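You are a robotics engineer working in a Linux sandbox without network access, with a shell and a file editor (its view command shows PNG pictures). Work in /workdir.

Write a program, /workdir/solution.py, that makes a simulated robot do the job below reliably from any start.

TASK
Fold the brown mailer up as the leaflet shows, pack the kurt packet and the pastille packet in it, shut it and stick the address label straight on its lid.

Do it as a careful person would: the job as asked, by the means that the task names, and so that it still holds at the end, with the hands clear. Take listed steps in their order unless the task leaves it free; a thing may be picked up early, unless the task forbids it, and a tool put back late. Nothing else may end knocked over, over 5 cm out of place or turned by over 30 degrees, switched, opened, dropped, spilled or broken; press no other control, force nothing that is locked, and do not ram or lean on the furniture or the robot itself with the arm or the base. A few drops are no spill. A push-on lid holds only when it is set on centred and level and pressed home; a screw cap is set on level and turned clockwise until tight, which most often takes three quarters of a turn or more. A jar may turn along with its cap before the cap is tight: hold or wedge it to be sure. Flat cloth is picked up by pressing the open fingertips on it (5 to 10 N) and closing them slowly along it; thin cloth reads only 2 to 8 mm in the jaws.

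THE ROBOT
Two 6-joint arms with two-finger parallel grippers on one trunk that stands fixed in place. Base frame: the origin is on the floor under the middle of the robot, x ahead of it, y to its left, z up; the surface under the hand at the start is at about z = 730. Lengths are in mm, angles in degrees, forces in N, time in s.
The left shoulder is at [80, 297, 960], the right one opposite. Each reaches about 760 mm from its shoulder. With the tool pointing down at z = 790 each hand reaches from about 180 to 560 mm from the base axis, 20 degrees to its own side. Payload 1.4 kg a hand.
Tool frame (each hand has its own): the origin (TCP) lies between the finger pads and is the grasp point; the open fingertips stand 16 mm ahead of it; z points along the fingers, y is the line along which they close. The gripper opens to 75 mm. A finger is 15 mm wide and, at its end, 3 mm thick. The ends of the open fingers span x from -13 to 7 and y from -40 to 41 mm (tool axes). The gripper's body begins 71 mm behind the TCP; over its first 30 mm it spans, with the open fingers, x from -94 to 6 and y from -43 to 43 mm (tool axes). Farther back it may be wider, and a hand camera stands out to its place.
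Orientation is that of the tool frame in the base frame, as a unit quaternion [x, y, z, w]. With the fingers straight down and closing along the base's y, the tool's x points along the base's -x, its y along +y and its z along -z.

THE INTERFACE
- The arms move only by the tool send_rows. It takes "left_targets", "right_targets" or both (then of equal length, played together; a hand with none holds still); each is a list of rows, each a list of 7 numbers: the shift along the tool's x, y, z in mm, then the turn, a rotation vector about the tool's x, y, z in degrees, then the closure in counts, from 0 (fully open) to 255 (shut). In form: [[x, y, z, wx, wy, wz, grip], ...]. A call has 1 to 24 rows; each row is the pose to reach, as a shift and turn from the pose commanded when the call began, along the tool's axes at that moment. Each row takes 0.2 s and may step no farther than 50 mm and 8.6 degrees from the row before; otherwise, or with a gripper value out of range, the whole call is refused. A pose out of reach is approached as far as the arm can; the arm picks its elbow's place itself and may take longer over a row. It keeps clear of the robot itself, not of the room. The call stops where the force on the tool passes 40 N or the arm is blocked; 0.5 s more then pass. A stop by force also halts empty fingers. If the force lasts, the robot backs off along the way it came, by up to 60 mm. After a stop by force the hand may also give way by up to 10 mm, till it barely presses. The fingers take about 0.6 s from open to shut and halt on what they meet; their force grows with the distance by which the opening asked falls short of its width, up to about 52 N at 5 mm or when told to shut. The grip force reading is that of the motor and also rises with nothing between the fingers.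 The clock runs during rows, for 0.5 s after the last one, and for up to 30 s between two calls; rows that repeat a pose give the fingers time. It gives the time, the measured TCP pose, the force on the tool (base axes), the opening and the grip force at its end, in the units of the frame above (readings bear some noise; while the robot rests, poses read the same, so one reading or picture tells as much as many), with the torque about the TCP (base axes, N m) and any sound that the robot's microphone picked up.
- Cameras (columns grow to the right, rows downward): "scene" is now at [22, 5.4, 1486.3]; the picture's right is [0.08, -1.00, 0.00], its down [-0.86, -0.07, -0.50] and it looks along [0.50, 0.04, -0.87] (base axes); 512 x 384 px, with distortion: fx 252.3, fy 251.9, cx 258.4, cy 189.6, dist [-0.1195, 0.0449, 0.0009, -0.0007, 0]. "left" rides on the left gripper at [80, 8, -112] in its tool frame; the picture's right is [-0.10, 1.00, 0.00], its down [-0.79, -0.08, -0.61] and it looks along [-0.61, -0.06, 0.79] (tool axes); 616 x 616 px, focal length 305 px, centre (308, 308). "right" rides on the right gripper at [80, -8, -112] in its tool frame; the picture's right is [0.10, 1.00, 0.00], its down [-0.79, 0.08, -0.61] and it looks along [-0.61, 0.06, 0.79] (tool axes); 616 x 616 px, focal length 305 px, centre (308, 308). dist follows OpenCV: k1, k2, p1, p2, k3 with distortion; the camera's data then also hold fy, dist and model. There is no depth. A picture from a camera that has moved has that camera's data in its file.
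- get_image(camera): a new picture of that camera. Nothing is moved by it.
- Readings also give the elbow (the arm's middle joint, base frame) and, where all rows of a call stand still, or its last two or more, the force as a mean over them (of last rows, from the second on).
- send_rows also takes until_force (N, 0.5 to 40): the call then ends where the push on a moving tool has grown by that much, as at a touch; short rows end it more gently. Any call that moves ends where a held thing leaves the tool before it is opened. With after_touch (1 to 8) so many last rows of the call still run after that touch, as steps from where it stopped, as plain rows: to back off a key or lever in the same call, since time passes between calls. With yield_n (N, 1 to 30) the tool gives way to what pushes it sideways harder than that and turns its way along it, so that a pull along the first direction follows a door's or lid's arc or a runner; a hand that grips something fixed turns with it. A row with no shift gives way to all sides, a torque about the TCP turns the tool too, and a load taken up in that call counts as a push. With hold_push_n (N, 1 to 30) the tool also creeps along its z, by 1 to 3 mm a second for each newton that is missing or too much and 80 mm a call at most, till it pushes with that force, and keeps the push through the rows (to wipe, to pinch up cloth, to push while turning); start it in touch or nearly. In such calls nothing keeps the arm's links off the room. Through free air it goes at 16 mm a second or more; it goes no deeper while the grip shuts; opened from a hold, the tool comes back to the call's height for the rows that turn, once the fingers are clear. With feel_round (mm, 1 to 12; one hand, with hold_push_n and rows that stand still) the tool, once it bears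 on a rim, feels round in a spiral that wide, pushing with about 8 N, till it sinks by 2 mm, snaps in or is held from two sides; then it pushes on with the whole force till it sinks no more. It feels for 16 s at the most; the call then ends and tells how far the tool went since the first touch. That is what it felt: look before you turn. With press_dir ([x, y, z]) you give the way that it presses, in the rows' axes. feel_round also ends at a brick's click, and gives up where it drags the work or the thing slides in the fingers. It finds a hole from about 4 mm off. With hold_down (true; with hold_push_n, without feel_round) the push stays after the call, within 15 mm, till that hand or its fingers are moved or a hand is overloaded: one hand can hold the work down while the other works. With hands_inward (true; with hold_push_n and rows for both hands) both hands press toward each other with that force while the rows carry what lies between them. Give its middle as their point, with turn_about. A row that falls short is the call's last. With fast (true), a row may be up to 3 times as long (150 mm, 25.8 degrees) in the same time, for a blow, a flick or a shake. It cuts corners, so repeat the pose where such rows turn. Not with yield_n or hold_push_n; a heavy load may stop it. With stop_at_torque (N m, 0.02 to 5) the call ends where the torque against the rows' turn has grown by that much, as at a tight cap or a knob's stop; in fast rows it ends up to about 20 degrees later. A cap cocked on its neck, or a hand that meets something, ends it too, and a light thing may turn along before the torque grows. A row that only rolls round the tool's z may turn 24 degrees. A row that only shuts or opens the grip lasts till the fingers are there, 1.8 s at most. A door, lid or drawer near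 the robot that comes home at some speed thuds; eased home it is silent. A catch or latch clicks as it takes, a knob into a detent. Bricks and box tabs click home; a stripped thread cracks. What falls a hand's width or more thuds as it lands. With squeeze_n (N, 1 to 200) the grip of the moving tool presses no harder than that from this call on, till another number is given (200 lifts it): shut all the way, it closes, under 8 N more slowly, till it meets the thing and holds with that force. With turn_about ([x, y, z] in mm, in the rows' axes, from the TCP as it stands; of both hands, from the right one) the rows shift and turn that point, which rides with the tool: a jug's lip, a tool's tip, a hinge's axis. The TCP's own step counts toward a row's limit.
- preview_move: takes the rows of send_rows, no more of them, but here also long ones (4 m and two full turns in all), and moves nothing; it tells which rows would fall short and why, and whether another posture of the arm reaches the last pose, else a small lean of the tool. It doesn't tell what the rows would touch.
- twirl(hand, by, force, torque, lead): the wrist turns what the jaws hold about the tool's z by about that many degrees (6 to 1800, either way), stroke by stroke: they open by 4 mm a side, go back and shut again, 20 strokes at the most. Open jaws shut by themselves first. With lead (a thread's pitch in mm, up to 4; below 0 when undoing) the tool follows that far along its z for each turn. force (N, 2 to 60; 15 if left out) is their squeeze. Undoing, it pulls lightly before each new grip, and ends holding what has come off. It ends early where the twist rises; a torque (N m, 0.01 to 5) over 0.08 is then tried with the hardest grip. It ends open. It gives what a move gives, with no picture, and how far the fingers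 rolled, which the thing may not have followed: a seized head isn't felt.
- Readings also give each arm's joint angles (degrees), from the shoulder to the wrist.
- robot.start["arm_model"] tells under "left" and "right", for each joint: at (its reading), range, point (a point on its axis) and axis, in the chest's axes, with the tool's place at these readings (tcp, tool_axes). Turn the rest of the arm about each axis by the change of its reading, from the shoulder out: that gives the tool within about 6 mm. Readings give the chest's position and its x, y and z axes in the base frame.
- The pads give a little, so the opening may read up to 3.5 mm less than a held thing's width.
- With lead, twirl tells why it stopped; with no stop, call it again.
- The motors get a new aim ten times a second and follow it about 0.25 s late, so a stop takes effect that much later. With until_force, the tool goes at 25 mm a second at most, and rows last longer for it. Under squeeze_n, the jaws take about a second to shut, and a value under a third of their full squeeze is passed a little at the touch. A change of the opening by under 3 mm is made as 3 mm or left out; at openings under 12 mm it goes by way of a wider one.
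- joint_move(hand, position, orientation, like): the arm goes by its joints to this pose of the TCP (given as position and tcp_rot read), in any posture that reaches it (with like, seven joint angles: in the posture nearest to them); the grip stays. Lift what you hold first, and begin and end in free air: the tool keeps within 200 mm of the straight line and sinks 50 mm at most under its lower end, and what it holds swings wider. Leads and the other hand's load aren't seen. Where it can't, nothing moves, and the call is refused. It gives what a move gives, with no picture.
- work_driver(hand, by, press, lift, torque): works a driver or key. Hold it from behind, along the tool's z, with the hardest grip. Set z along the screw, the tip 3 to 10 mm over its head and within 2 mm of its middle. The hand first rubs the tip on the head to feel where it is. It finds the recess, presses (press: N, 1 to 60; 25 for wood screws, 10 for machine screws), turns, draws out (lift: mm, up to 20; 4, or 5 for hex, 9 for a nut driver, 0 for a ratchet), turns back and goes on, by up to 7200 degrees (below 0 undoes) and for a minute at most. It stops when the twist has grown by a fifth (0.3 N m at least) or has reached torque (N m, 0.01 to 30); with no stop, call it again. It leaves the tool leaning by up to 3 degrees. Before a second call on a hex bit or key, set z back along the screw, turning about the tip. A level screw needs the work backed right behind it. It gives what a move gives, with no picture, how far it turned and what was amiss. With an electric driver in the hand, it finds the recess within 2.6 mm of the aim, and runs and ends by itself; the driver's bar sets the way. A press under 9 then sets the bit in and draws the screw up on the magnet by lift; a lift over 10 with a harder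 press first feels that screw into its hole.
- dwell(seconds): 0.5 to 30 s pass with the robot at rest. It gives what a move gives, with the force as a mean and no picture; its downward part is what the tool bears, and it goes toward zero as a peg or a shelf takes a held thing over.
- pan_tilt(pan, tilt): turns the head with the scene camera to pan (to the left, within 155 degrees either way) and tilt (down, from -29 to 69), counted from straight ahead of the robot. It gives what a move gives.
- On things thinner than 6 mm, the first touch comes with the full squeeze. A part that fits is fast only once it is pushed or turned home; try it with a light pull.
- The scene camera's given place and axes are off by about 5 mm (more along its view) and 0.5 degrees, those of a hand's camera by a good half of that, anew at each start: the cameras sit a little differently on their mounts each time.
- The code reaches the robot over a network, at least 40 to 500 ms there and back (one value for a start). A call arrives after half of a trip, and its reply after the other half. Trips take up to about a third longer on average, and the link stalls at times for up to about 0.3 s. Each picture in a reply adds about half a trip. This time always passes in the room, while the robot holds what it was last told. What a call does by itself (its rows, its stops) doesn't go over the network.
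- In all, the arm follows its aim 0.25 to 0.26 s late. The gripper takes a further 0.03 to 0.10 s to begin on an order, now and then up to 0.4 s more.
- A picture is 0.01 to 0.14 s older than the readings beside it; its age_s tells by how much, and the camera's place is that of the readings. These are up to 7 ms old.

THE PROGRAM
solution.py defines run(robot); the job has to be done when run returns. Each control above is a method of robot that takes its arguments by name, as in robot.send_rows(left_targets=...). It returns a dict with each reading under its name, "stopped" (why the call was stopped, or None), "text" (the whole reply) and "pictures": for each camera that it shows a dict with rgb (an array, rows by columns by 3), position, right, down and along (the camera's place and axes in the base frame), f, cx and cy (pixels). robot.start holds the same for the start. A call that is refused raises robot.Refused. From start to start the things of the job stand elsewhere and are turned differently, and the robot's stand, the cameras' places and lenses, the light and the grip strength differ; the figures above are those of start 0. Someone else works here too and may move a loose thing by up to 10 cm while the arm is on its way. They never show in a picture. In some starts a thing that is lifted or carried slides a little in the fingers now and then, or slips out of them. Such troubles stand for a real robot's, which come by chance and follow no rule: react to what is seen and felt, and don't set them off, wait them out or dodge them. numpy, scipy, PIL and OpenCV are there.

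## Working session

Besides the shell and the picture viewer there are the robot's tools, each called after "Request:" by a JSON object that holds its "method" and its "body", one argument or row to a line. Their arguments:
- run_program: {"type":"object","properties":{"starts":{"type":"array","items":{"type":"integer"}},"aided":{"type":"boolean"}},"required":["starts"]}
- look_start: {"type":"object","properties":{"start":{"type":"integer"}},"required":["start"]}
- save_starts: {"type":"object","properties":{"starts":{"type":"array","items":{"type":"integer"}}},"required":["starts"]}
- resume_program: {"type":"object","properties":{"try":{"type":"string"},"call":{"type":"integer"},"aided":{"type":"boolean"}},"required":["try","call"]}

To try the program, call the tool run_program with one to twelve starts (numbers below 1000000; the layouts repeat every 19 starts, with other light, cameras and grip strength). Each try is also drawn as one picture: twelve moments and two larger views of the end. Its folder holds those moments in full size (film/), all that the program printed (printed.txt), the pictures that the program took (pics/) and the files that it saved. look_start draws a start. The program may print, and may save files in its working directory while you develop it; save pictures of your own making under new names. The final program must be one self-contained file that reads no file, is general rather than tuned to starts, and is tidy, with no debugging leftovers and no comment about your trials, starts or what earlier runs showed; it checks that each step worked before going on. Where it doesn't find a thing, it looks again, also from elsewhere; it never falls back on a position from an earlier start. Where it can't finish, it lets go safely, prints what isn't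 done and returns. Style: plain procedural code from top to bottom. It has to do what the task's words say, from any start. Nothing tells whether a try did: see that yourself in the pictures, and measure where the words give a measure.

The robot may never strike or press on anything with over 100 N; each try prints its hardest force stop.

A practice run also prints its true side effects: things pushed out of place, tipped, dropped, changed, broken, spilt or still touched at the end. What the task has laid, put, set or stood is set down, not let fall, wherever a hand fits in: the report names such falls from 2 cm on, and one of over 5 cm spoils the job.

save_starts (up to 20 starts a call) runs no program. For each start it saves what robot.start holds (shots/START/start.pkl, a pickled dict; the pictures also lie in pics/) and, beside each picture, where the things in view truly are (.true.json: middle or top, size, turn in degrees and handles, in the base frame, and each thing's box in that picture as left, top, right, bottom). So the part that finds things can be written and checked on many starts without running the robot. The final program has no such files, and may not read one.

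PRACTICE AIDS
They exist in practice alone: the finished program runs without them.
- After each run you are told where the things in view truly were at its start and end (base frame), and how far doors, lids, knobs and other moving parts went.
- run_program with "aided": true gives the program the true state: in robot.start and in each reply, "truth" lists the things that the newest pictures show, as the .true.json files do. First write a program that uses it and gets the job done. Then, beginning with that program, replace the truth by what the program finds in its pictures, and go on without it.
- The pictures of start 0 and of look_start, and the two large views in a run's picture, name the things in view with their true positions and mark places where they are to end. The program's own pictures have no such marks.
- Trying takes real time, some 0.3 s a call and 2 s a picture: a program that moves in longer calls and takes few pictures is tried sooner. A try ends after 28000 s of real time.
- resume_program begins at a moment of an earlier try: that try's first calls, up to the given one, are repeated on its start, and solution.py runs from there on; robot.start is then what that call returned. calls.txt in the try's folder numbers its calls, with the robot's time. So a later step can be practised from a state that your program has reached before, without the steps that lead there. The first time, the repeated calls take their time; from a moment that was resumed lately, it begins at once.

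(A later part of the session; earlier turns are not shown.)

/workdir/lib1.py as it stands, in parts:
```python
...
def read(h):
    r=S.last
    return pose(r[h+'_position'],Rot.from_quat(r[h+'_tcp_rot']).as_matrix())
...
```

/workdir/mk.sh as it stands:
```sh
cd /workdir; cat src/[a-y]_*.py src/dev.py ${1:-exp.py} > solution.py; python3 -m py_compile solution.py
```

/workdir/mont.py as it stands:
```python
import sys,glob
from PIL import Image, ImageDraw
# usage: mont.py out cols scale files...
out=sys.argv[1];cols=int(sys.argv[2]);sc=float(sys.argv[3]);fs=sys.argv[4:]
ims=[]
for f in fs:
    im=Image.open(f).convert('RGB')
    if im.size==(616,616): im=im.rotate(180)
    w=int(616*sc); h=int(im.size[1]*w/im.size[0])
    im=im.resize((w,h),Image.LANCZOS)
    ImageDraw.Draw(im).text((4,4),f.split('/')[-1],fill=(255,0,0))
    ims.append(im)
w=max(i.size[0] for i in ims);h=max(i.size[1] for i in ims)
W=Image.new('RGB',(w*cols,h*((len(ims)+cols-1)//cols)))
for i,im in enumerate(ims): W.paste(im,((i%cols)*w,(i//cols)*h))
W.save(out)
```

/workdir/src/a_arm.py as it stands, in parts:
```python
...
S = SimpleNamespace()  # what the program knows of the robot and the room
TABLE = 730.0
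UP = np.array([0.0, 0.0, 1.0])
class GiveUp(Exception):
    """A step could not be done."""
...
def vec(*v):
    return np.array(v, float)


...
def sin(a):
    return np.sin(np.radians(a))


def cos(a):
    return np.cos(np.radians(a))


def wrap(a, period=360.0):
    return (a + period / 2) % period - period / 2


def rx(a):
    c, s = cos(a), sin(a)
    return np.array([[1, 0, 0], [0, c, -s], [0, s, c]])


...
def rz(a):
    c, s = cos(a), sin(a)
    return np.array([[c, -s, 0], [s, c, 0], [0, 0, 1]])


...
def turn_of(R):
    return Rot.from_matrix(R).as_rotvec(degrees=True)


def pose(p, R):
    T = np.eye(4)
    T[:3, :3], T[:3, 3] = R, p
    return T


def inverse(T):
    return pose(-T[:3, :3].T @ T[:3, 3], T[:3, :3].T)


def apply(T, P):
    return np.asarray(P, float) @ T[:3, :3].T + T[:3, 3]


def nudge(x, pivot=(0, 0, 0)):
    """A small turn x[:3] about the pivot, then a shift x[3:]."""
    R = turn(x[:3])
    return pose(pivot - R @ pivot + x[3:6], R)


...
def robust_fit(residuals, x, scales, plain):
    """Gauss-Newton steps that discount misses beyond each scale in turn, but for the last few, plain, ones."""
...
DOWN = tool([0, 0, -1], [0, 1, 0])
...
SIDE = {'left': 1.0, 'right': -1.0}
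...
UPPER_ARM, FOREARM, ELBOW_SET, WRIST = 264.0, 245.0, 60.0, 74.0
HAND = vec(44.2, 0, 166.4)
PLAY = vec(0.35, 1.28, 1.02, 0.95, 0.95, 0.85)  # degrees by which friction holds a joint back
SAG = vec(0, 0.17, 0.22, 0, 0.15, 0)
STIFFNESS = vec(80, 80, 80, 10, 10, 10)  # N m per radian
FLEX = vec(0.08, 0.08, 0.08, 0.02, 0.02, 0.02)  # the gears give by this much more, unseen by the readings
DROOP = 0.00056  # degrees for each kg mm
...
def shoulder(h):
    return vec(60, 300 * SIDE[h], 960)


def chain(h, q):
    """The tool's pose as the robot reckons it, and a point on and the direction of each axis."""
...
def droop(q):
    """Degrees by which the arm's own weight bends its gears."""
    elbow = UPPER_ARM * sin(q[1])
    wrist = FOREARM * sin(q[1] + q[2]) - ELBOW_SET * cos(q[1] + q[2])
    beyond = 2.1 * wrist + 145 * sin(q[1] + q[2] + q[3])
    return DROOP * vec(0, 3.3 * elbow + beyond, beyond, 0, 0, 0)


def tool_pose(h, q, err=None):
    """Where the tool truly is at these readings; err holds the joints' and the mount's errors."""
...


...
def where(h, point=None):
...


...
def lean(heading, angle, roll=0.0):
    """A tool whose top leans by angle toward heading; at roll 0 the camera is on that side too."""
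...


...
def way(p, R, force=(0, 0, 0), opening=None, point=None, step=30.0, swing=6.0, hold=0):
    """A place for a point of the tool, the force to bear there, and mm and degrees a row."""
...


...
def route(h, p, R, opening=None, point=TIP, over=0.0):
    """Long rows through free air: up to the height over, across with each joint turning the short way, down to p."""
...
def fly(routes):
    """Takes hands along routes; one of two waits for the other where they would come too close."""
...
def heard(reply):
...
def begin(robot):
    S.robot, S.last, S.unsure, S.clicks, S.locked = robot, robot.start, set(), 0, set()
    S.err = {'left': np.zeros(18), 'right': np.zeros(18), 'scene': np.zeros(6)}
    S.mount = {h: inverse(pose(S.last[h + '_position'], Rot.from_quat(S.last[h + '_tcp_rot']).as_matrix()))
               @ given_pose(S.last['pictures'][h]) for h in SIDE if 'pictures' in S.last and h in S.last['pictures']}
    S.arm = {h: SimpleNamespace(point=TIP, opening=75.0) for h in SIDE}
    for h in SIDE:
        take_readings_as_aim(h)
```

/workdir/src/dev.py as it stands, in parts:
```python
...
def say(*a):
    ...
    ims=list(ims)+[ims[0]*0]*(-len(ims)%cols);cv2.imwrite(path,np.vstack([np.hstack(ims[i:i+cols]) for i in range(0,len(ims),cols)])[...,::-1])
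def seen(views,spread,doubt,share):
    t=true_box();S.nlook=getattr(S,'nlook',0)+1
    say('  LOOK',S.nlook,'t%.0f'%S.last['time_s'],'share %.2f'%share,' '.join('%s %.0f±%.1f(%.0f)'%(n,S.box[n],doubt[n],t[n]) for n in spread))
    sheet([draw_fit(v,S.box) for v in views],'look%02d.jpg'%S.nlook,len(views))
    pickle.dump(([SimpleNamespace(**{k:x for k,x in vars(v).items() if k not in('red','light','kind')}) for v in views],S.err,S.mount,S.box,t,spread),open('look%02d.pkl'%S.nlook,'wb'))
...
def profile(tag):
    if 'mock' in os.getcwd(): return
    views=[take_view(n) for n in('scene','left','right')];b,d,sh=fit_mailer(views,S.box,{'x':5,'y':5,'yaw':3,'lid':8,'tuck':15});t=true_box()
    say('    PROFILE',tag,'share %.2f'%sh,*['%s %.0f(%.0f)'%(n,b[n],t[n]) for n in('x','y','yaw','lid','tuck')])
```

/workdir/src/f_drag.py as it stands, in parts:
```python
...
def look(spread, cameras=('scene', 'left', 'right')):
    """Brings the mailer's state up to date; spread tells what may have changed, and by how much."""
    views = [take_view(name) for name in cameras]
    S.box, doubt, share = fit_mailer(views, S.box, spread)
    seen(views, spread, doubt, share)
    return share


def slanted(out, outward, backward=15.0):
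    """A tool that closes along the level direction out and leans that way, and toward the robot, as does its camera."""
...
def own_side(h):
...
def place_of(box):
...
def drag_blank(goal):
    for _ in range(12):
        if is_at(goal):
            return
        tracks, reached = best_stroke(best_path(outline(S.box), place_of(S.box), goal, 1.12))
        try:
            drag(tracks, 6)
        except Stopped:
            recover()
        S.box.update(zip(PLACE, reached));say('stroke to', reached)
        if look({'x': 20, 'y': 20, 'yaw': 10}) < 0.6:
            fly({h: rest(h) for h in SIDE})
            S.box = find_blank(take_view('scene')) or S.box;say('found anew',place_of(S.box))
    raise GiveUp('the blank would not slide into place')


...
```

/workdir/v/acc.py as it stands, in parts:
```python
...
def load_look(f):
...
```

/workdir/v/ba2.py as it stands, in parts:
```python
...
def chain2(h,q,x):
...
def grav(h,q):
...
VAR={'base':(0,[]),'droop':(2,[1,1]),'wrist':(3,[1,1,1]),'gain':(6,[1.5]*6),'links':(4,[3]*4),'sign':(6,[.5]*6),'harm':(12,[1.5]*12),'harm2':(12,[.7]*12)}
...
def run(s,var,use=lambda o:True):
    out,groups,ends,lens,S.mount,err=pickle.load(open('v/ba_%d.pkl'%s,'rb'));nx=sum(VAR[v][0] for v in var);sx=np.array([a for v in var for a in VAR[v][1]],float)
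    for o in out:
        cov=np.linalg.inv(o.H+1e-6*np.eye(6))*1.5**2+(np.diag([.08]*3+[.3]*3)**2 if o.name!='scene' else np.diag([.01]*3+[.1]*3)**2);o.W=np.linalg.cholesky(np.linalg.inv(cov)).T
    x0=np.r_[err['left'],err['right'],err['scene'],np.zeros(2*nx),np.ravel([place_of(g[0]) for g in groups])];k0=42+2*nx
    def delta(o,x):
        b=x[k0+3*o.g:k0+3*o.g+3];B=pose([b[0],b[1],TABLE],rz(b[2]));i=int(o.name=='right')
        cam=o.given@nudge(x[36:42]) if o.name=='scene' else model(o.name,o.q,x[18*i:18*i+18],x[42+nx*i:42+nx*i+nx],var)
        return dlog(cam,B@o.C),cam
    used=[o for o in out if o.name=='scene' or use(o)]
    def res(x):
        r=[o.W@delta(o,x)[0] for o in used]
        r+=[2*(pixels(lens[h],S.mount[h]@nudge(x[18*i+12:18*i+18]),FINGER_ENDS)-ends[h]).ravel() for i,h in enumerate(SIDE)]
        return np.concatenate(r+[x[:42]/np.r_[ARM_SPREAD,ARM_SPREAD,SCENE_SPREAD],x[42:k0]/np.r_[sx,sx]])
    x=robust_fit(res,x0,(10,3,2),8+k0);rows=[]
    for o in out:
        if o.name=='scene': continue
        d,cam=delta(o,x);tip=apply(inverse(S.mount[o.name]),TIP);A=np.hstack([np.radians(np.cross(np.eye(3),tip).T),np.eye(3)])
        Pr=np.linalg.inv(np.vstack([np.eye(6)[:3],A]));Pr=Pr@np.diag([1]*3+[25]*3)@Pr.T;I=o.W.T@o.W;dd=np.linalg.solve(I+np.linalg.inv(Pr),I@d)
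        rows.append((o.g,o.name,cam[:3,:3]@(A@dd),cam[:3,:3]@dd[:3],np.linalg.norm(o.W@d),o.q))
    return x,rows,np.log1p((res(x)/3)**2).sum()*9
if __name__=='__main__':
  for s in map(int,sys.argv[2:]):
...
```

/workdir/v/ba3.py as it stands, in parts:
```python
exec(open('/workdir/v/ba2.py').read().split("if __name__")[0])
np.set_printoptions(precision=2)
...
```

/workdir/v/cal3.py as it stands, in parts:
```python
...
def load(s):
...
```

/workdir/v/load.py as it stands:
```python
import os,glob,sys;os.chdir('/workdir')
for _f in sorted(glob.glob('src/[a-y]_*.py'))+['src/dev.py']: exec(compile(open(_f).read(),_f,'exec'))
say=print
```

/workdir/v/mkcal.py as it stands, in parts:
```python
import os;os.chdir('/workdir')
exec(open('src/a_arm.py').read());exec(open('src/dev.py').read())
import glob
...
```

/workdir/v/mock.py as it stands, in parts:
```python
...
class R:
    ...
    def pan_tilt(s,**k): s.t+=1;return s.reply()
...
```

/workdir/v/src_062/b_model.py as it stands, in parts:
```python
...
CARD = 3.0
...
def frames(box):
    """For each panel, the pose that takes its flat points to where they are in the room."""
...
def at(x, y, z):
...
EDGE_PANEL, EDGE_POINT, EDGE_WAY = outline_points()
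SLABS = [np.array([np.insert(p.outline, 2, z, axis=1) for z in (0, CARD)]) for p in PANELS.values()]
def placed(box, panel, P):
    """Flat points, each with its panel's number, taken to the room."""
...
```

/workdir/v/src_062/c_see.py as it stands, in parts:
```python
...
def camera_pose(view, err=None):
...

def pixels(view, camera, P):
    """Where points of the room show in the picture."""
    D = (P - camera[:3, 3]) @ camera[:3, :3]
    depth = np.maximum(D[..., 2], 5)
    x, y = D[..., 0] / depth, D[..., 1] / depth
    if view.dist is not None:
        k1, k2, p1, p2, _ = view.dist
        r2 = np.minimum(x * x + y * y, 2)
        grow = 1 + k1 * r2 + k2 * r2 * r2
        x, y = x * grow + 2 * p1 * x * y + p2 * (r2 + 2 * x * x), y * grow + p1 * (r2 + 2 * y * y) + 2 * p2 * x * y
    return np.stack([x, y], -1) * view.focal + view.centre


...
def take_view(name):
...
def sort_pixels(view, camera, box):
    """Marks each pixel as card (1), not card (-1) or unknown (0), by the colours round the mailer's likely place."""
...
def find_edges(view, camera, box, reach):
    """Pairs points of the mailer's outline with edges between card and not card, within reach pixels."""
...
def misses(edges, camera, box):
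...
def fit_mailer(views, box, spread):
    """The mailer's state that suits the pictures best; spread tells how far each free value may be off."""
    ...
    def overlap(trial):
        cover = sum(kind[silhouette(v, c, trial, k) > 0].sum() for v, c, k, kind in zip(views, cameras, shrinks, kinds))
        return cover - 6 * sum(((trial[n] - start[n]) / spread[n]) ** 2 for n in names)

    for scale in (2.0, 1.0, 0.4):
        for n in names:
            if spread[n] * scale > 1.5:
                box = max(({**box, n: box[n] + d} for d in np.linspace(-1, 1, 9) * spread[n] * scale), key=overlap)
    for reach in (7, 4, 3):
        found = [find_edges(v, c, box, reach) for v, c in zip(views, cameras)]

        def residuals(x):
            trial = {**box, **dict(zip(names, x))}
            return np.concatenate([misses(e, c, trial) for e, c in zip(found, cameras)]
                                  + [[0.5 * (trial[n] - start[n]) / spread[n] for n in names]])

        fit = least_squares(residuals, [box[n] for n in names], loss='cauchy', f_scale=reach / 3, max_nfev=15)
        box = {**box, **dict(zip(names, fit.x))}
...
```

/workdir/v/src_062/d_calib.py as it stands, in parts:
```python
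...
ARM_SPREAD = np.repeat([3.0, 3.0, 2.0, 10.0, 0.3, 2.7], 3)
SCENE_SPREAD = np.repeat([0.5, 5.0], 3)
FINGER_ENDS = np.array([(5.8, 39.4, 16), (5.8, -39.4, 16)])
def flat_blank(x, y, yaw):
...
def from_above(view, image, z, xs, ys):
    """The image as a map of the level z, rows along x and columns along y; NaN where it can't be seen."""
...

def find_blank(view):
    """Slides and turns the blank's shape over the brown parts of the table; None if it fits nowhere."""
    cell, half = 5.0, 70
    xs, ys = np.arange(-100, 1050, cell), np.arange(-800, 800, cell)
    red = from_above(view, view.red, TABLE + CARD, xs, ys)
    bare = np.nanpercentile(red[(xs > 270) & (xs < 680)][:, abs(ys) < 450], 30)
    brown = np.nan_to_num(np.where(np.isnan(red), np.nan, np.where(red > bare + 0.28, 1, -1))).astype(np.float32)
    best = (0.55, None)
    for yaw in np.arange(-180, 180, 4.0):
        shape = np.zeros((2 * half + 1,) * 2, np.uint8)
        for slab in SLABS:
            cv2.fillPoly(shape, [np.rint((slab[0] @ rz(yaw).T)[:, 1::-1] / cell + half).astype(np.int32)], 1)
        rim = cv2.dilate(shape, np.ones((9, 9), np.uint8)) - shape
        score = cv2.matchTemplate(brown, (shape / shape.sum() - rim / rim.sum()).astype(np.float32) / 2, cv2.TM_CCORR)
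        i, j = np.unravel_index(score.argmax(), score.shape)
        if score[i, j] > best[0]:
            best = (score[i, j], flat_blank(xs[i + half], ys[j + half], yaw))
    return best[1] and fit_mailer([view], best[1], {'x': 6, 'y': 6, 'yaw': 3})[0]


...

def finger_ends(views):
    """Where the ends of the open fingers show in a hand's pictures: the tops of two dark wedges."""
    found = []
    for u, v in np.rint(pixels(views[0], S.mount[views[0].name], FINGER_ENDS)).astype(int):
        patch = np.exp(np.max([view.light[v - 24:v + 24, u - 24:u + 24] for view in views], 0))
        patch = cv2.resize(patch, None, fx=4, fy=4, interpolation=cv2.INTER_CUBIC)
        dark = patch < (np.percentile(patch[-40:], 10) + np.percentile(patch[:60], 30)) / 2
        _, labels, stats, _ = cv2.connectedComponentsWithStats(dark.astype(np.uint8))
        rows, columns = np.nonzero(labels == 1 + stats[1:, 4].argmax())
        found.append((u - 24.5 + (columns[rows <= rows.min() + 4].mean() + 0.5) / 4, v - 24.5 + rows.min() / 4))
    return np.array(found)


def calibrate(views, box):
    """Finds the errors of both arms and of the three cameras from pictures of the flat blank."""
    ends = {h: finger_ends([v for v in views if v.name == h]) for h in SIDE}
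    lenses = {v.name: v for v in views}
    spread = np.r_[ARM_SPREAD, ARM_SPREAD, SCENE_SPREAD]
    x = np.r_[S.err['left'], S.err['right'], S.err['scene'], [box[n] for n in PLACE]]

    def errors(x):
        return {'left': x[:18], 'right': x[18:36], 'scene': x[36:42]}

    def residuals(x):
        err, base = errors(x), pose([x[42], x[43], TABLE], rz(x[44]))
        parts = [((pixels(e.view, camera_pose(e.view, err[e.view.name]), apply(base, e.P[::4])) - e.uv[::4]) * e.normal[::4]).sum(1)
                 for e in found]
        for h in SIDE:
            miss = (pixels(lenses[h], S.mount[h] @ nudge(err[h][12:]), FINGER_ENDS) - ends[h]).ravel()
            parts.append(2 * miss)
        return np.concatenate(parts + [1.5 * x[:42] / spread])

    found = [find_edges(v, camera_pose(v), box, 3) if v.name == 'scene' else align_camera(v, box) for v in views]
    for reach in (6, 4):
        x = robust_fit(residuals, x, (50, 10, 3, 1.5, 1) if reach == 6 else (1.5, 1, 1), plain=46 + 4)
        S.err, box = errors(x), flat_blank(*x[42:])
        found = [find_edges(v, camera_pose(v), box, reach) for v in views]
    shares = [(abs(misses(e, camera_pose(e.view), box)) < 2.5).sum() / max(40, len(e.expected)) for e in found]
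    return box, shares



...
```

```bash
cd /workdir; cat > v/ba4.py <<'E'
src=open('/workdir/v/ba2.py').read().split("if __name__")[0].replace("    x=robust_fit(res,x0,(10,3,2),8+k0);rows=[]","    x=robust_fit(res,x0,(10,3,2),8+k0);rows=[];S.res,S.k0=res,k0").replace("return x,rows,","S.x=x;return x,rows,")
exec(src)
np.set_printoptions(precision=2)
VAR['all']=(16,[1]*16)
def model(h,q,e,x,var):
    g=grav(h,q);p=x;T,P,ax=chain(h,q);gx=np.array([-np.cross(ax[k],T[:3,0])[2] for k in range(6)])
    dq=droop(q)+e[:6]+droop(q)*vec(0,p[0],p[1],0,0,0)+np.r_[0,0,0,p[2:5]]*g+np.r_[0,0,0,p[5:8]]*np.tanh(g*10)+np.r_[0,0,0,p[8:11]]*gx+vec(0,p[11],p[12],0,0,0)
    return nudge(e[6:12],shoulder(h))@chain2(h,q+dq,np.r_[0,p[13:16]*3])@S.mount[h]@nudge(e[12:])
res=[]
for s in map(int,sys.argv[2:]):
    x,rows,c=run(s,['all']);r=S.res(x);J=np.column_stack([(S.res(x+d)-r)/0.01 for d in 0.01*np.eye(len(x))]);w=1/(1+(r/2)**2);w[-(8+S.k0):]=1
    keep=np.ones(len(r),bool);keep[-32:]=False;res.append((J[keep]*np.sqrt(w[keep])[:,None],r[keep]*np.sqrt(w[keep]),x))
pickle.dump(res,open(sys.argv[1],'wb'))
E
(python3 v/ba4.py v/o1 190 191 197 198 199 & python3 v/ba4.py v/o2 203 204 205 207; wait); cat > v/ba5.py <<'E'
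import pickle,numpy as np
np.set_printoptions(precision=2,suppress=True,linewidth=200)
R=pickle.load(open('v/o1','rb'))+pickle.load(open('v/o2','rb'))
A=np.zeros((16,16));b=np.zeros(16);c0=0
for J,r,x in R:
    Jp=J[:,42:58]+J[:,58:74];Jo=np.delete(J,np.s_[42:74],1);r0=r-J[:,42:74]@x[42:74]
    Q,_=np.linalg.qr(Jo);Jp=Jp-Q@(Q.T@Jp);r0=r0-Q@(Q.T@r0);A+=Jp.T@Jp;b-=Jp.T@r0;c0+=r0@r0
names='d2 d3 g4 g5 g6 s4 s5 s6 x4 x5 x6 o2 o3 L1 L2 L3'.split()
for sel in('g4 g5','s4 s5','g4 g5 s4 s5','g4 g5 s4 s5 s6 g6','g4 g5 x4 x5 x6','g4 g5 d2 d3','g4 g5 d2 d3 o2 o3','g4 g5 L1 L2 L3','g4 g5 s4 s5 d2 d3',' '.join(names)):
    i=[names.index(n) for n in sel.split()];C=np.linalg.inv(A[np.ix_(i,i)]+np.eye(len(i))*.5);p=C@b[i]
    print('%.0f -> %.0f'%(c0,c0-p@b[i]),*['%s %.2f±%.2f'%t for t in zip(sel.split(),p,np.sqrt(np.diag(C)))])
E
python3 v/ba5.py
```

```text
3614 -> 3128 g4 0.56±0.03 g5 0.43±0.06
3614 -> 3431 s4 0.21±0.02 s5 0.08±0.02
3614 -> 3122 g4 0.52±0.03 g5 0.54±0.09 s4 0.04±0.02 s5 -0.05±0.03
3614 -> 3095 g4 0.55±0.03 g5 0.52±0.09 s4 0.03±0.02 s5 -0.04±0.03 s6 5.11±1.00 g6 0.51±1.41
3614 -> 3033 g4 0.59±0.03 g5 0.39±0.06 x4 0.12±0.03 x5 0.17±0.03 x6 0.11±0.03
3614 -> 3118 g4 0.54±0.03 g5 0.42±0.06 d2 -0.21±0.08 d3 -0.27±0.30
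3614 -> 3118 g4 0.54±0.03 g5 0.42±0.06 d2 -0.20±0.08 d3 -0.28±0.30 o2 -0.04±0.64 o3 0.34±0.64
3614 -> 3053 g4 0.43±0.04 g5 0.40±0.06 L1 0.23±0.08 L2 0.50±0.07 L3 -0.22±0.13
3614 -> 3110 g4 0.50±0.03 g5 0.51±0.09 s4 0.05±0.02 s5 -0.04±0.03 d2 -0.19±0.08 d3 -0.46±0.31
3614 -> 2943 d2 0.21±0.10 d3 0.48±0.35 g4 0.37±0.05 g5 0.39±0.09 g6 0.00±1.41 s4 0.09±0.02 s5 0.00±0.03 s6 0.00±1.41 x4 0.15±0.03 x5 0.16±0.03 x6 0.10±0.04 o2 -0.37±0.64 o3 0.40±0.64 L1 0.22±0.08 L2 0.65±0.10 L3 -0.24±0.14
```

```bash
cd /workdir; cp -r src v/src_063; python3 - <<'E'
import re
def sub(f,a,b):
    s=open(f).read();assert s.count(a)==1,(f,a,s.count(a));open(f,'w').write(s.replace(a,b))
f='src/a_arm.py'
sub(f,"FLEX = vec(0.08, 0.08, 0.08, 0.02, 0.02, 0.02)  #","FLEX = 0.08  #")
sub(f,"    return DROOP * vec(0, 3.3 * elbow + beyond, beyond, 0, 0, 0)\n",
"""    pitch = q[1] + q[2] + q[3]
    hand = rx(90 - q[4]) @ rz(-q[5]) @ HAND_MASS
    levers = np.cross([(0, 1, 0), (-1, 0, 0), rx(90 - q[4]) @ -UP], [hand + WRIST * UP, hand, hand]) @ vec(sin(pitch), 0, -cos(pitch))
    return DROOP * np.r_[0, 3.3 * elbow + beyond, beyond, 10 * levers]
""")
sub(f,"HAND = vec(44.2, 0, 166.4)\n","HAND, HAND_MASS = vec(44.2, 0, 166.4), vec(26, 0, 76)\n")
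E
cat > v/t1.py <<'E'
exec(open('/workdir/v/load.py').read())
np.set_printoptions(precision=3)
for h in SIDE:
  for q in(vec(30,40,70,30,60,40),vec(10,20,90,60,120,-70)):
    T,P,axes=chain(h,q);c=apply(T,(-18.2,0,-90.4));print(np.array([-np.cross(axes[k],c-P[k])[2] for k in range(6)])*.0056,droop(q))
import timeit;print(timeit.timeit(lambda:droop(q),number=1000))
E
python3 v/t1.py
```

```text
[-0.     2.742  1.792  0.388  0.225 -0.103] [ 0.     0.661  0.347  0.388  0.225 -0.103]
[-0.     1.985  1.479  0.075 -0.326  0.048] [ 0.     0.476  0.309  0.075 -0.326  0.048]
[-0.     2.742  1.792  0.388  0.225 -0.103] [ 0.     0.661  0.347  0.388  0.225 -0.103]
[-0.     1.985  1.479  0.075 -0.326  0.048] [ 0.     0.476  0.309  0.075 -0.326  0.048]
0.0466928040041239
```

```bash
cd /workdir; python3 - <<'E'
def sub(f,a,b):
    s=open(f).read();assert s.count(a)==1,(f,a,s.count(a));open(f,'w').write(s.replace(a,b))
def cut(f,a,b,new):
    s=open(f).read();i=s.index(a);j=s.index(b,i) if b else len(s);open(f,'w').write(s[:i]+new+s[j:])
f='src/d_calib.py'
cut(f,'def find_blank(view)','def finger_ends','''def find_mailer(view, like):
    """Slides and turns the shape of a mailer folded like this over the brown parts of the table; None if it fits nowhere."""
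    cell, half, eye = 5.0, 85, camera_pose(view)[:3, 3]
    xs, ys = np.arange(-200, 1100, cell), np.arange(-850, 850, cell)
    red = from_above(view, view.red, TABLE + CARD, xs, ys)
    bare = np.nanpercentile(red[(xs > 270) & (xs < 680)][:, abs(ys) < 450], 30)
    brown = np.nan_to_num(np.where(np.isnan(red), np.nan, np.where(red > bare + 0.28, 1, -1))).astype(np.float32)
    best = (0.55, None)
    for yaw in np.arange(-180, 180, 4.0):
        shape = np.zeros((2 * half + 1,) * 2, np.uint8)
        for T, slab in zip(frames({**like, 'yaw': yaw}).values(), SLABS):
            rays = apply(T, slab[1]) - eye
            shadow = eye + rays * (TABLE + CARD - eye[2]) / rays[:, 2:] - (like['x'], like['y'], 0)
            cv2.fillPoly(shape, [np.rint(shadow[:, 1::-1] / cell + half).astype(np.int32)], 1)
        rim = cv2.dilate(shape, np.ones((9, 9), np.uint8)) - shape
        score = cv2.matchTemplate(brown, (shape / shape.sum() - rim / rim.sum()).astype(np.float32) / 2, cv2.TM_CCORR)
        i, j = np.unravel_index(score.argmax(), score.shape)
        if score[i, j] > best[0]:
            best = (score[i, j], {**like, 'x': xs[i + half], 'y': ys[j + half], 'yaw': yaw})
    return best[1] and fit_mailer([view], best[1], {'x': 6, 'y': 6, 'yaw': 3})[0]


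def turned_to_fit(view, box):
    """The pose of a hand's camera, which may be several degrees off, turned so that it sees the flat blank where it is."""
    camera, pivot = camera_pose(view), pivot_of(view)
    sort_pixels(view, camera, box)
    kind = np.pad(cv2.GaussianBlur(view.kind, (0, 0), 3), 1)
    panel, P, out = EDGE_PANEL[::3], EDGE_POINT[::3], np.cross(EDGE_WAY[::3], UP) * 5
    turns = np.array(np.meshgrid(*[np.arange(-7.5, 8, 1.25)] * 3)).reshape(3, -1).T
    Rs = Rot.from_rotvec(turns, degrees=True).as_matrix()
    sides = []
    for s in (1, -1):
        uv = pixels(view, camera, (placed(box, panel, P + s * out) - pivot) @ Rs + pivot)
        u, v = np.moveaxis(np.rint(uv).clip(-1, len(view.kind)).astype(int) + 1, -1, 0)
        sides.append(kind[v, u])
    score = np.minimum(np.maximum(*sides), -np.minimum(*sides)).clip(0).sum(1)
    return nudge(np.r_[turns[score.argmax()], 0, 0, 0], pivot) @ camera


def sighting(view, box, camera, reaches):
    """The camera's pose in the flat blank's axes as one picture tells it, and how firmly; None if too little of it fits."""
    pivot = pivot_of(view)
    sort_pixels(view, camera, box)
    for reach in reaches:
        edges = find_edges(view, camera, box, reach)
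        fit = least_squares(lambda x: np.r_[misses(edges, nudge(x, pivot) @ camera, box), x * 0.05], np.zeros(6),
                            loss='cauchy', f_scale=reach / 6, max_nfev=12)
        camera = nudge(fit.x, pivot) @ camera
    miss = misses(edges, camera, box)
    good = abs(miss) < 1.5
    if good.sum() < max(40, 0.6 * len(edges.expected)):
        return None
    J = np.column_stack([(misses(edges, camera @ nudge(d), box) - miss) / 0.01 for d in 0.01 * np.eye(6)])[good]
    noise = np.repeat([0.01, 0.1] if view.name == 'scene' else [0.08, 0.3], 3)
    weight = np.linalg.cholesky(np.linalg.inv(2.25 * np.linalg.inv(J.T @ J + 1e-6 * np.eye(6)) + np.diag(noise ** 2))).T
    return SimpleNamespace(view=view, camera=inverse(frames(box)['base']) @ camera, weight=weight)


''')
cut(f,'def calibrate(views, box)',None,'''def calibrate():
    """Finds the errors of both arms and of the three cameras, and the blank's places, from all sightings."""
    spread = np.r_[ARM_SPREAD, ARM_SPREAD, SCENE_SPREAD]
    lenses = {s.view.name: s.view for s in S.rounds[0].sightings}

    def errors(x):
        return {'left': x[:18], 'right': x[18:36], 'scene': x[36:42]}

    def residuals(x):
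        err, parts = errors(x), []
        for turn_taken, place in zip(S.rounds, x[42:].reshape(-1, 3)):
            base = pose([*place[:2], TABLE], rz(place[2]))
            for s in turn_taken.sightings:
                D = inverse(camera_pose(s.view, err[s.view.name])) @ base @ s.camera
                parts.append(s.weight @ np.r_[turn_of(D[:3, :3]), D[:3, 3]])
        parts += [2 * (pixels(lenses[h], S.mount[h] @ nudge(err[h][12:]), FINGER_ENDS) - S.ends[h]).ravel() for h in SIDE]
        return np.concatenate(parts + [x[:42] / spread])

    x = np.r_[S.err['left'], S.err['right'], S.err['scene'], np.ravel([r.place for r in S.rounds])]
    x = robust_fit(residuals, x, (200, 30, 8, 3, 2), plain=8 + 42)
    S.err = errors(x)
    for turn_taken, place in zip(S.rounds, x[42:].reshape(-1, 3)):
        turn_taken.place = place
    S.box = flat_blank(*x[-3:]);say('  calibrated',[len(r.sightings) for r in S.rounds],np.percentile(abs(residuals(x)),[50,90,99]))


def rest(h):
    """The route to a place at the side from which the arm hides nothing of the table."""
    return route(h, (170, 510 * SIDE[h], 985), rz(25 * SIDE[h]) @ DOWN, over=TABLE + 190)


def overview():
    fly({h: rest(h) for h in SIDE})
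    return take_view('scene')


def far_poses(h):
    s = SIDE[h]
    x, y = np.clip(at(0, 40, 0)[:2], (380, -110), (450, 110))
    return [(vec(x + dx, y + s * dy, z), lean(s * heading, angle, s * roll)) for dx, dy, z, heading, angle, roll in (
        (-30, 180, 900, 170, 5, 0), (-50, 140, 850, 140, 30, 0), (10, 150, 860, 120, 40, 55), (20, 130, 850, 90, 12, 0),
        (50, 190, 860, 90, 30, -5), (-40, 170, 850, 70, 8, 0), (0, 150, 880, 110, 25, -10))]


def working_poses(h):
    """Poses close over the blank that are like those of the folding."""
    poses = {'left': ((0, 300, 35, 12, 15), (0, 270, 45, 45, 10), (0, 130, 50, 60, 25), (20, 180, 45, 40, 28), (30, 80, 45, 0, 22),
                      (-10, 20, 45, 30, 12), (40, 110, 70, 0, 55), (-70, 190, 50, 10, 0)),
             'right': ((0, 30, 35, 25, 12), (20, -130, 45, 45, 10), (20, -140, 50, 56, 22), (30, -50, 45, 0, 22), (40, -110, 70, 0, 55),
                       (-20, -150, 50, 35, 10), (60, -130, 60, 40, 28), (-70, -60, 50, 10, 0))}
    return [(at(x, y, z), slanted(own_side(h), outward, backward)) for x, y, z, outward, backward in poses[h]]


def calibration_round(poses):
    """Takes pictures of the flat blank from these poses and calibrates anew; False if it moved meanwhile or doesn't fit."""
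    views = [overview()]
    S.box = find_mailer(views[0], flat_blank(400, 0, 0))
    if not S.box:
        return False
    for k, pair in enumerate(zip(*map(poses, SIDE))):
        fly({h: route(h, p, R, opening=75, over=TABLE + (0 if k else 150)) + [way(p, R, hold=1)] for h, (p, R) in zip(SIDE, pair)})
        views += [take_view(h) for h in SIDE]
    views.append(overview())
    again = find_mailer(views[-1], S.box)
    if not again or abs(wrap(place_of(again) - place_of(S.box))).max() > 2:
        return False
    if not S.rounds:
        S.ends = {h: finger_ends([v for v in views if v.name == h]) for h in SIDE}
    S.rounds.append(SimpleNamespace(place=place_of(S.box)))
    for reaches in ((14, 8, 4), (6, 4, 3)):
        rough = len(S.rounds) == 1 and reaches[0] == 14
        found = [sighting(v, S.box, turned_to_fit(v, S.box) if rough and v.name in SIDE else camera_pose(v), reaches[v.name == 'scene':])
                 for v in views]
        S.rounds[-1].sightings = [s for s in found if s]
        if any(sum(s.view.name == name for s in found if s) < least for name, least in (('left', 3), ('right', 3), ('scene', 1))):
            S.rounds.pop()
            return False
        calibrate()
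    S.overview = views[-1]
    return True


def calibrate_on_blank(poses):
    for pan in (None, None, 0, 25, -25):
        if pan is not None:
            heard(S.robot.pan_tilt(pan=pan, tilt=58))
        if calibration_round(poses):
            return
    raise GiveUp('the flat mailer was not found')
''')
sub(f,'for turn_taken, place in zip(S.rounds, x[42:].reshape(-1, 3)):\n            base','for taken, place in zip(S.rounds, x[42:].reshape(-1, 3)):\n            base')
s=open(f).read().replace('turn_taken','taken');open(f,'w').write(s)
f='src/c_see.py'
sub(f,'def pixels(view, camera, P):','''def pivot_of(view):
    """The point about which this camera's errors turn it."""
    return (view.given if view.name == 'scene' else tool_pose(view.name, view.q[view.name]))[:3, 3]


def pixels(view, camera, P):''')
cut(f,'    for reach in (7, 4, 3):\n        found',None,'''    pivots, x = [pivot_of(v) for v in views], np.r_[[box[n] for n in names], np.zeros(6 * len(views))]
    prior = np.r_[[start[n] for n in names], np.zeros(6 * len(views))]
    slack = np.r_[[2 * spread[n] for n in names], np.repeat([(0.003, 0.05) if v.name == 'scene' else (0.15, 0.9) for v in views], 3)]

    def state(x):
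        nudges = x[len(names):].reshape(-1, 6)
        return {**box, **dict(zip(names, x))}, [nudge(d, p) @ c for d, p, c in zip(nudges, pivots, cameras)]

    def residuals(x):
        trial, eyes = state(x)
        return np.concatenate([misses(e, c, trial) for e, c in zip(found, eyes)] + [(x - prior) / slack])

    for reach in (9, 5, 3):
        box, eyes = state(x)
        found = [find_edges(v, c, box, min(reach, 5) if v.name == 'scene' else reach) for v, c in zip(views, eyes)]
        x = robust_fit(residuals, x, (reach / 3, reach / 4), plain=len(x))
    fitting = abs(residuals(x)[:-len(x)]) < 2
    return state(x)[0], fitting.sum() / max(30, sum(len(e.expected) for e in found))
''')
f='src/f_drag.py'
sub(f,"""    S.box, doubt, share = fit_mailer(views, S.box, spread)
    seen(views, spread, doubt, share)""","""    S.box, share = fit_mailer(views, S.box, spread)
    seen(views, spread, share)""")
sub(f,"""            fly({h: rest(h) for h in SIDE})
            S.box = find_blank(take_view('scene')) or S.box;say""","""            S.box = find_mailer(overview(), S.box) or S.box;say""")
sub('src/a_arm.py',"S.robot, S.last, S.unsure, S.clicks, S.locked = robot, robot.start, set(), 0, set()","S.robot, S.last, S.unsure, S.clicks, S.locked, S.rounds = robot, robot.start, set(), 0, set(), []")
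f='src/dev.py'
sub(f,"def seen(views,spread,doubt,share):","def seen(views,spread,share):")
sub(f,"""' '.join('%s %.0f±%.1f(%.0f)'%(n,S.box[n],doubt[n],t[n]) for n in spread))""","""' '.join('%s %.0f(%.0f)'%(n,S.box[n],t[n]) for n in spread))""")
sub(f,"b,d,sh=fit_mailer","b,sh=fit_mailer")
E
cat > v/t2.py <<'E'
exec(open('/workdir/v/acc.py').read().split("if __name__")[0])
import time
tot={}
for s in sys.argv[1:]:
  for f in sorted(glob.glob('runs/063_start%s/look*.pkl'%s)):
    V,fit,t,spread=load_look(f);b,sh=fit_mailer([V[0]],t,{'x':8,'y':8,'yaw':2})
    if sh<.9: continue
    rng=np.random.default_rng(1);st={**b,**{n:b[n]+rng.normal()*spread[n]*.7 for n in spread}};t0=time.time();r,sh=fit_mailer(V,st,spread)
    print(s,f[-6:-4],'%.1fs sh%.2f'%(time.time()-t0,sh),*['%s %.0f/%.0f'%(n,fit[n]-b[n],r[n]-b[n]) for n in spread])
E
python3 v/t2.py 204 198 203
```

```text
204 01 0.3s sh0.99 x -1/-0 y -2/0 yaw -0/-0
204 02 0.3s sh0.99 x 1/-1 y -0/-0 yaw 0/-0
204 03 0.3s sh0.99 x 1/-1 y -0/-0 yaw -0/-0
204 04 0.5s sh0.98 x -1/-2 y -0/-1 yaw 0/-0 back -5/1 lid 13/0 tuck -8/-0
204 05 0.4s sh0.98 x -5/-2 y -0/-0 yaw -0/-0 back 11/2 lid -10/-1 tuck -2/0
204 06 0.4s sh0.98 x 2/-0 y -1/-0 yaw 0/0 back 2/1 lid -1/0
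204 07 0.4s sh0.98 x 2/-0 y -1/-0 yaw 0/0 back 3/1 lid -1/0
204 08 0.4s sh0.97 x 2/-0 y -1/-0 yaw 0/0 back 3/1 lid -2/0
198 01 0.3s sh0.98 x 2/-0 y -0/-0 yaw 0/0
198 02 0.3s sh0.95 x 1/-2 y -1/-1 yaw 0/-0
198 03 0.5s sh0.94 x 0/-2 y -1/-1 yaw 0/-0 back 6/-1 lid -6/2 tuck 4/3
198 04 0.5s sh0.92 x -2/-2 y -1/-1 yaw 0/-0 back 7/-1 lid -6/2 tuck -0/1
198 05 0.5s sh0.90 x 0/-2 y -2/-1 yaw 0/-0 back 6/1 lid -12/-1 tuck 22/1
198 06 0.5s sh0.96 x -2/-2 y -3/-1 yaw 1/-0 back 7/-0 lid -6/1 tuck -3/3
198 07 0.5s sh0.91 x -2/-1 y -2/-1 yaw 0/-0 back 7/0 lid -6/1 tuck -3/0
198 08 0.5s sh0.95 x -0/-2 y -3/-1 yaw 1/-0 back 7/-1 lid -6/1 tuck 0/3
203 01 0.3s sh0.99 x 1/-0 y 2/0 yaw 0/0
203 02 0.3s sh0.99 x -1/-1 y 2/-0 yaw 0/0
203 03 0.5s sh0.99 x -0/-2 y 1/-0 yaw 0/0 back 4/1 lid -3/-0 tuck 1/0
203 04 0.5s sh0.99 x -1/-2 y -0/-0 yaw 1/0 back 6/2 lid -6/-1 tuck 0/-0
203 05 0.4s sh0.96 x 0/1 y -1/-0 yaw -0/-0 back 2/-1 lid -2/0
203 06 0.5s sh0.96 x -4/-2 y -0/0 yaw -0/0 back 4/2 lid -2/-1 tuck -6/2
203 07 0.5s sh0.92 x -1/-2 y -1/0 yaw 0/0 back 2/1 lid 0/-1 tuck -10/-4
203 08 0.4s sh0.93 x -1/-1 y 2/-0 yaw -0/0 back 0/-1
203 09 0.3s sh0.93 x 2/0 y 0/-0 yaw -0/-0
203 10 0.3s sh0.91 x -0/-0 y -0/0 yaw 0/0
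203 11 0.4s sh0.93 x -2/-1 y -1/-0 yaw -0/-0 back 0/-0
203 12 0.3s sh0.83 x 1/-0 y 0/-0 yaw 0/0
203 13 0.3s sh0.82 x 0/-1 y 1/-0 yaw -0/-0
203 16 0.3s sh0.95 x -3/-1 y 1/-0 yaw -2/0
203 17 0.3s sh0.95 x 0/-1 y 1/-0 yaw -0/-0
203 19 0.3s sh0.86 x 2/-1 y 0/0 yaw -0/-1
203 20 0.3s sh0.96 x 2/0 y 1/0 yaw -1/-0
203 21 0.3s sh0.97 x 46/1 y 74/-0 yaw -1/-0
```

```bash
cd /workdir; cut -c1-150 runs/063_start192/log.txt | head -12; cut -c1-150 runs/063_start202/log.txt; ls runs/063_start192/pics/*.png | tail -n +19 | head -8; ls runs/063_start202/pics/*.png | tail -n +19; python3 mont.py v/m.png 4 0.6 runs/063_start192/pics/002_scene.png $(ls runs/063_start192/pics/*.png | tail -n +19 | head -3) runs/063_start202/pics/002_scene.png $(ls runs/063_start202/pics/*.png | tail -n +19 | head -3)
```

```text
shares [1.0, 0.98, 0.98, 0.84, 0.92, 0.98, 1.0, 0.98, 0.99, 0.91, 0.95, 0.8, 0.99, 0.91, 0.85]
places [400.  -27.5  -4. ] {'right': array([430.,  50., -90.]), 'left': array([430., -35., -90.])}
park kurt packet [126.  99. 751.] [290. 340. 751.]
  TEXT 43.1 ["left hand out of reach, approached as far as the arm can: row 6 (row 6: the arm would meet the robot's body; short by 18.0 mm and 4.0 de
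  TEXT 44.0 ["left hand out of reach, approached as far as the arm can: row 1 (row 1: the arm would meet the robot's body; short by 5.0 mm and 0.0 deg
  TEXT 49.2 ["left hand out of reach, approached as far as the arm can: row 5 (row 5: the arm would meet the robot's body; short by 25.0 mm and 2.0 de
  TEXT 52.1 ['left hand out of reach, approached as far as the arm can: row 6 (row 6: joint 4 at its end (1 is at the shoulder); short by 21.0 mm and 
  TEXT 54.5 ["left hand out of reach, approached as far as the arm can: row 6 (row 6: the arm would meet the robot's body; short by 35.0 mm and 5.0 de
GAVE UP the kurt packet was not found 54.5 None
shares [0.99, 0.98, 0.92, 0.72, 0.97, 0.96, 0.99, 0.98, 0.88, 0.9, 0.74, 1.0, 0.82, 0.97, 0.86]
places [410.   -2.5  -4. ] {'right': array([430.,  95., -90.]), 'left': array([430., -10., -90.])}
GAVE UP the pastille packet was not found 45.7 None
runs/063_start192/pics/030_left.png
runs/063_start192/pics/033_scene.png
runs/063_start192/pics/035_left.png
runs/063_start192/pics/041_left.png
runs/063_start192/pics/044_scene.png
runs/063_start192/pics/046_left.png
runs/063_start192/pics/049_scene.png
runs/063_start202/pics/030_left.png
runs/063_start202/pics/033_scene.png
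runs/063_start202/pics/035_left.png
runs/063_start202/pics/038_scene.png
```

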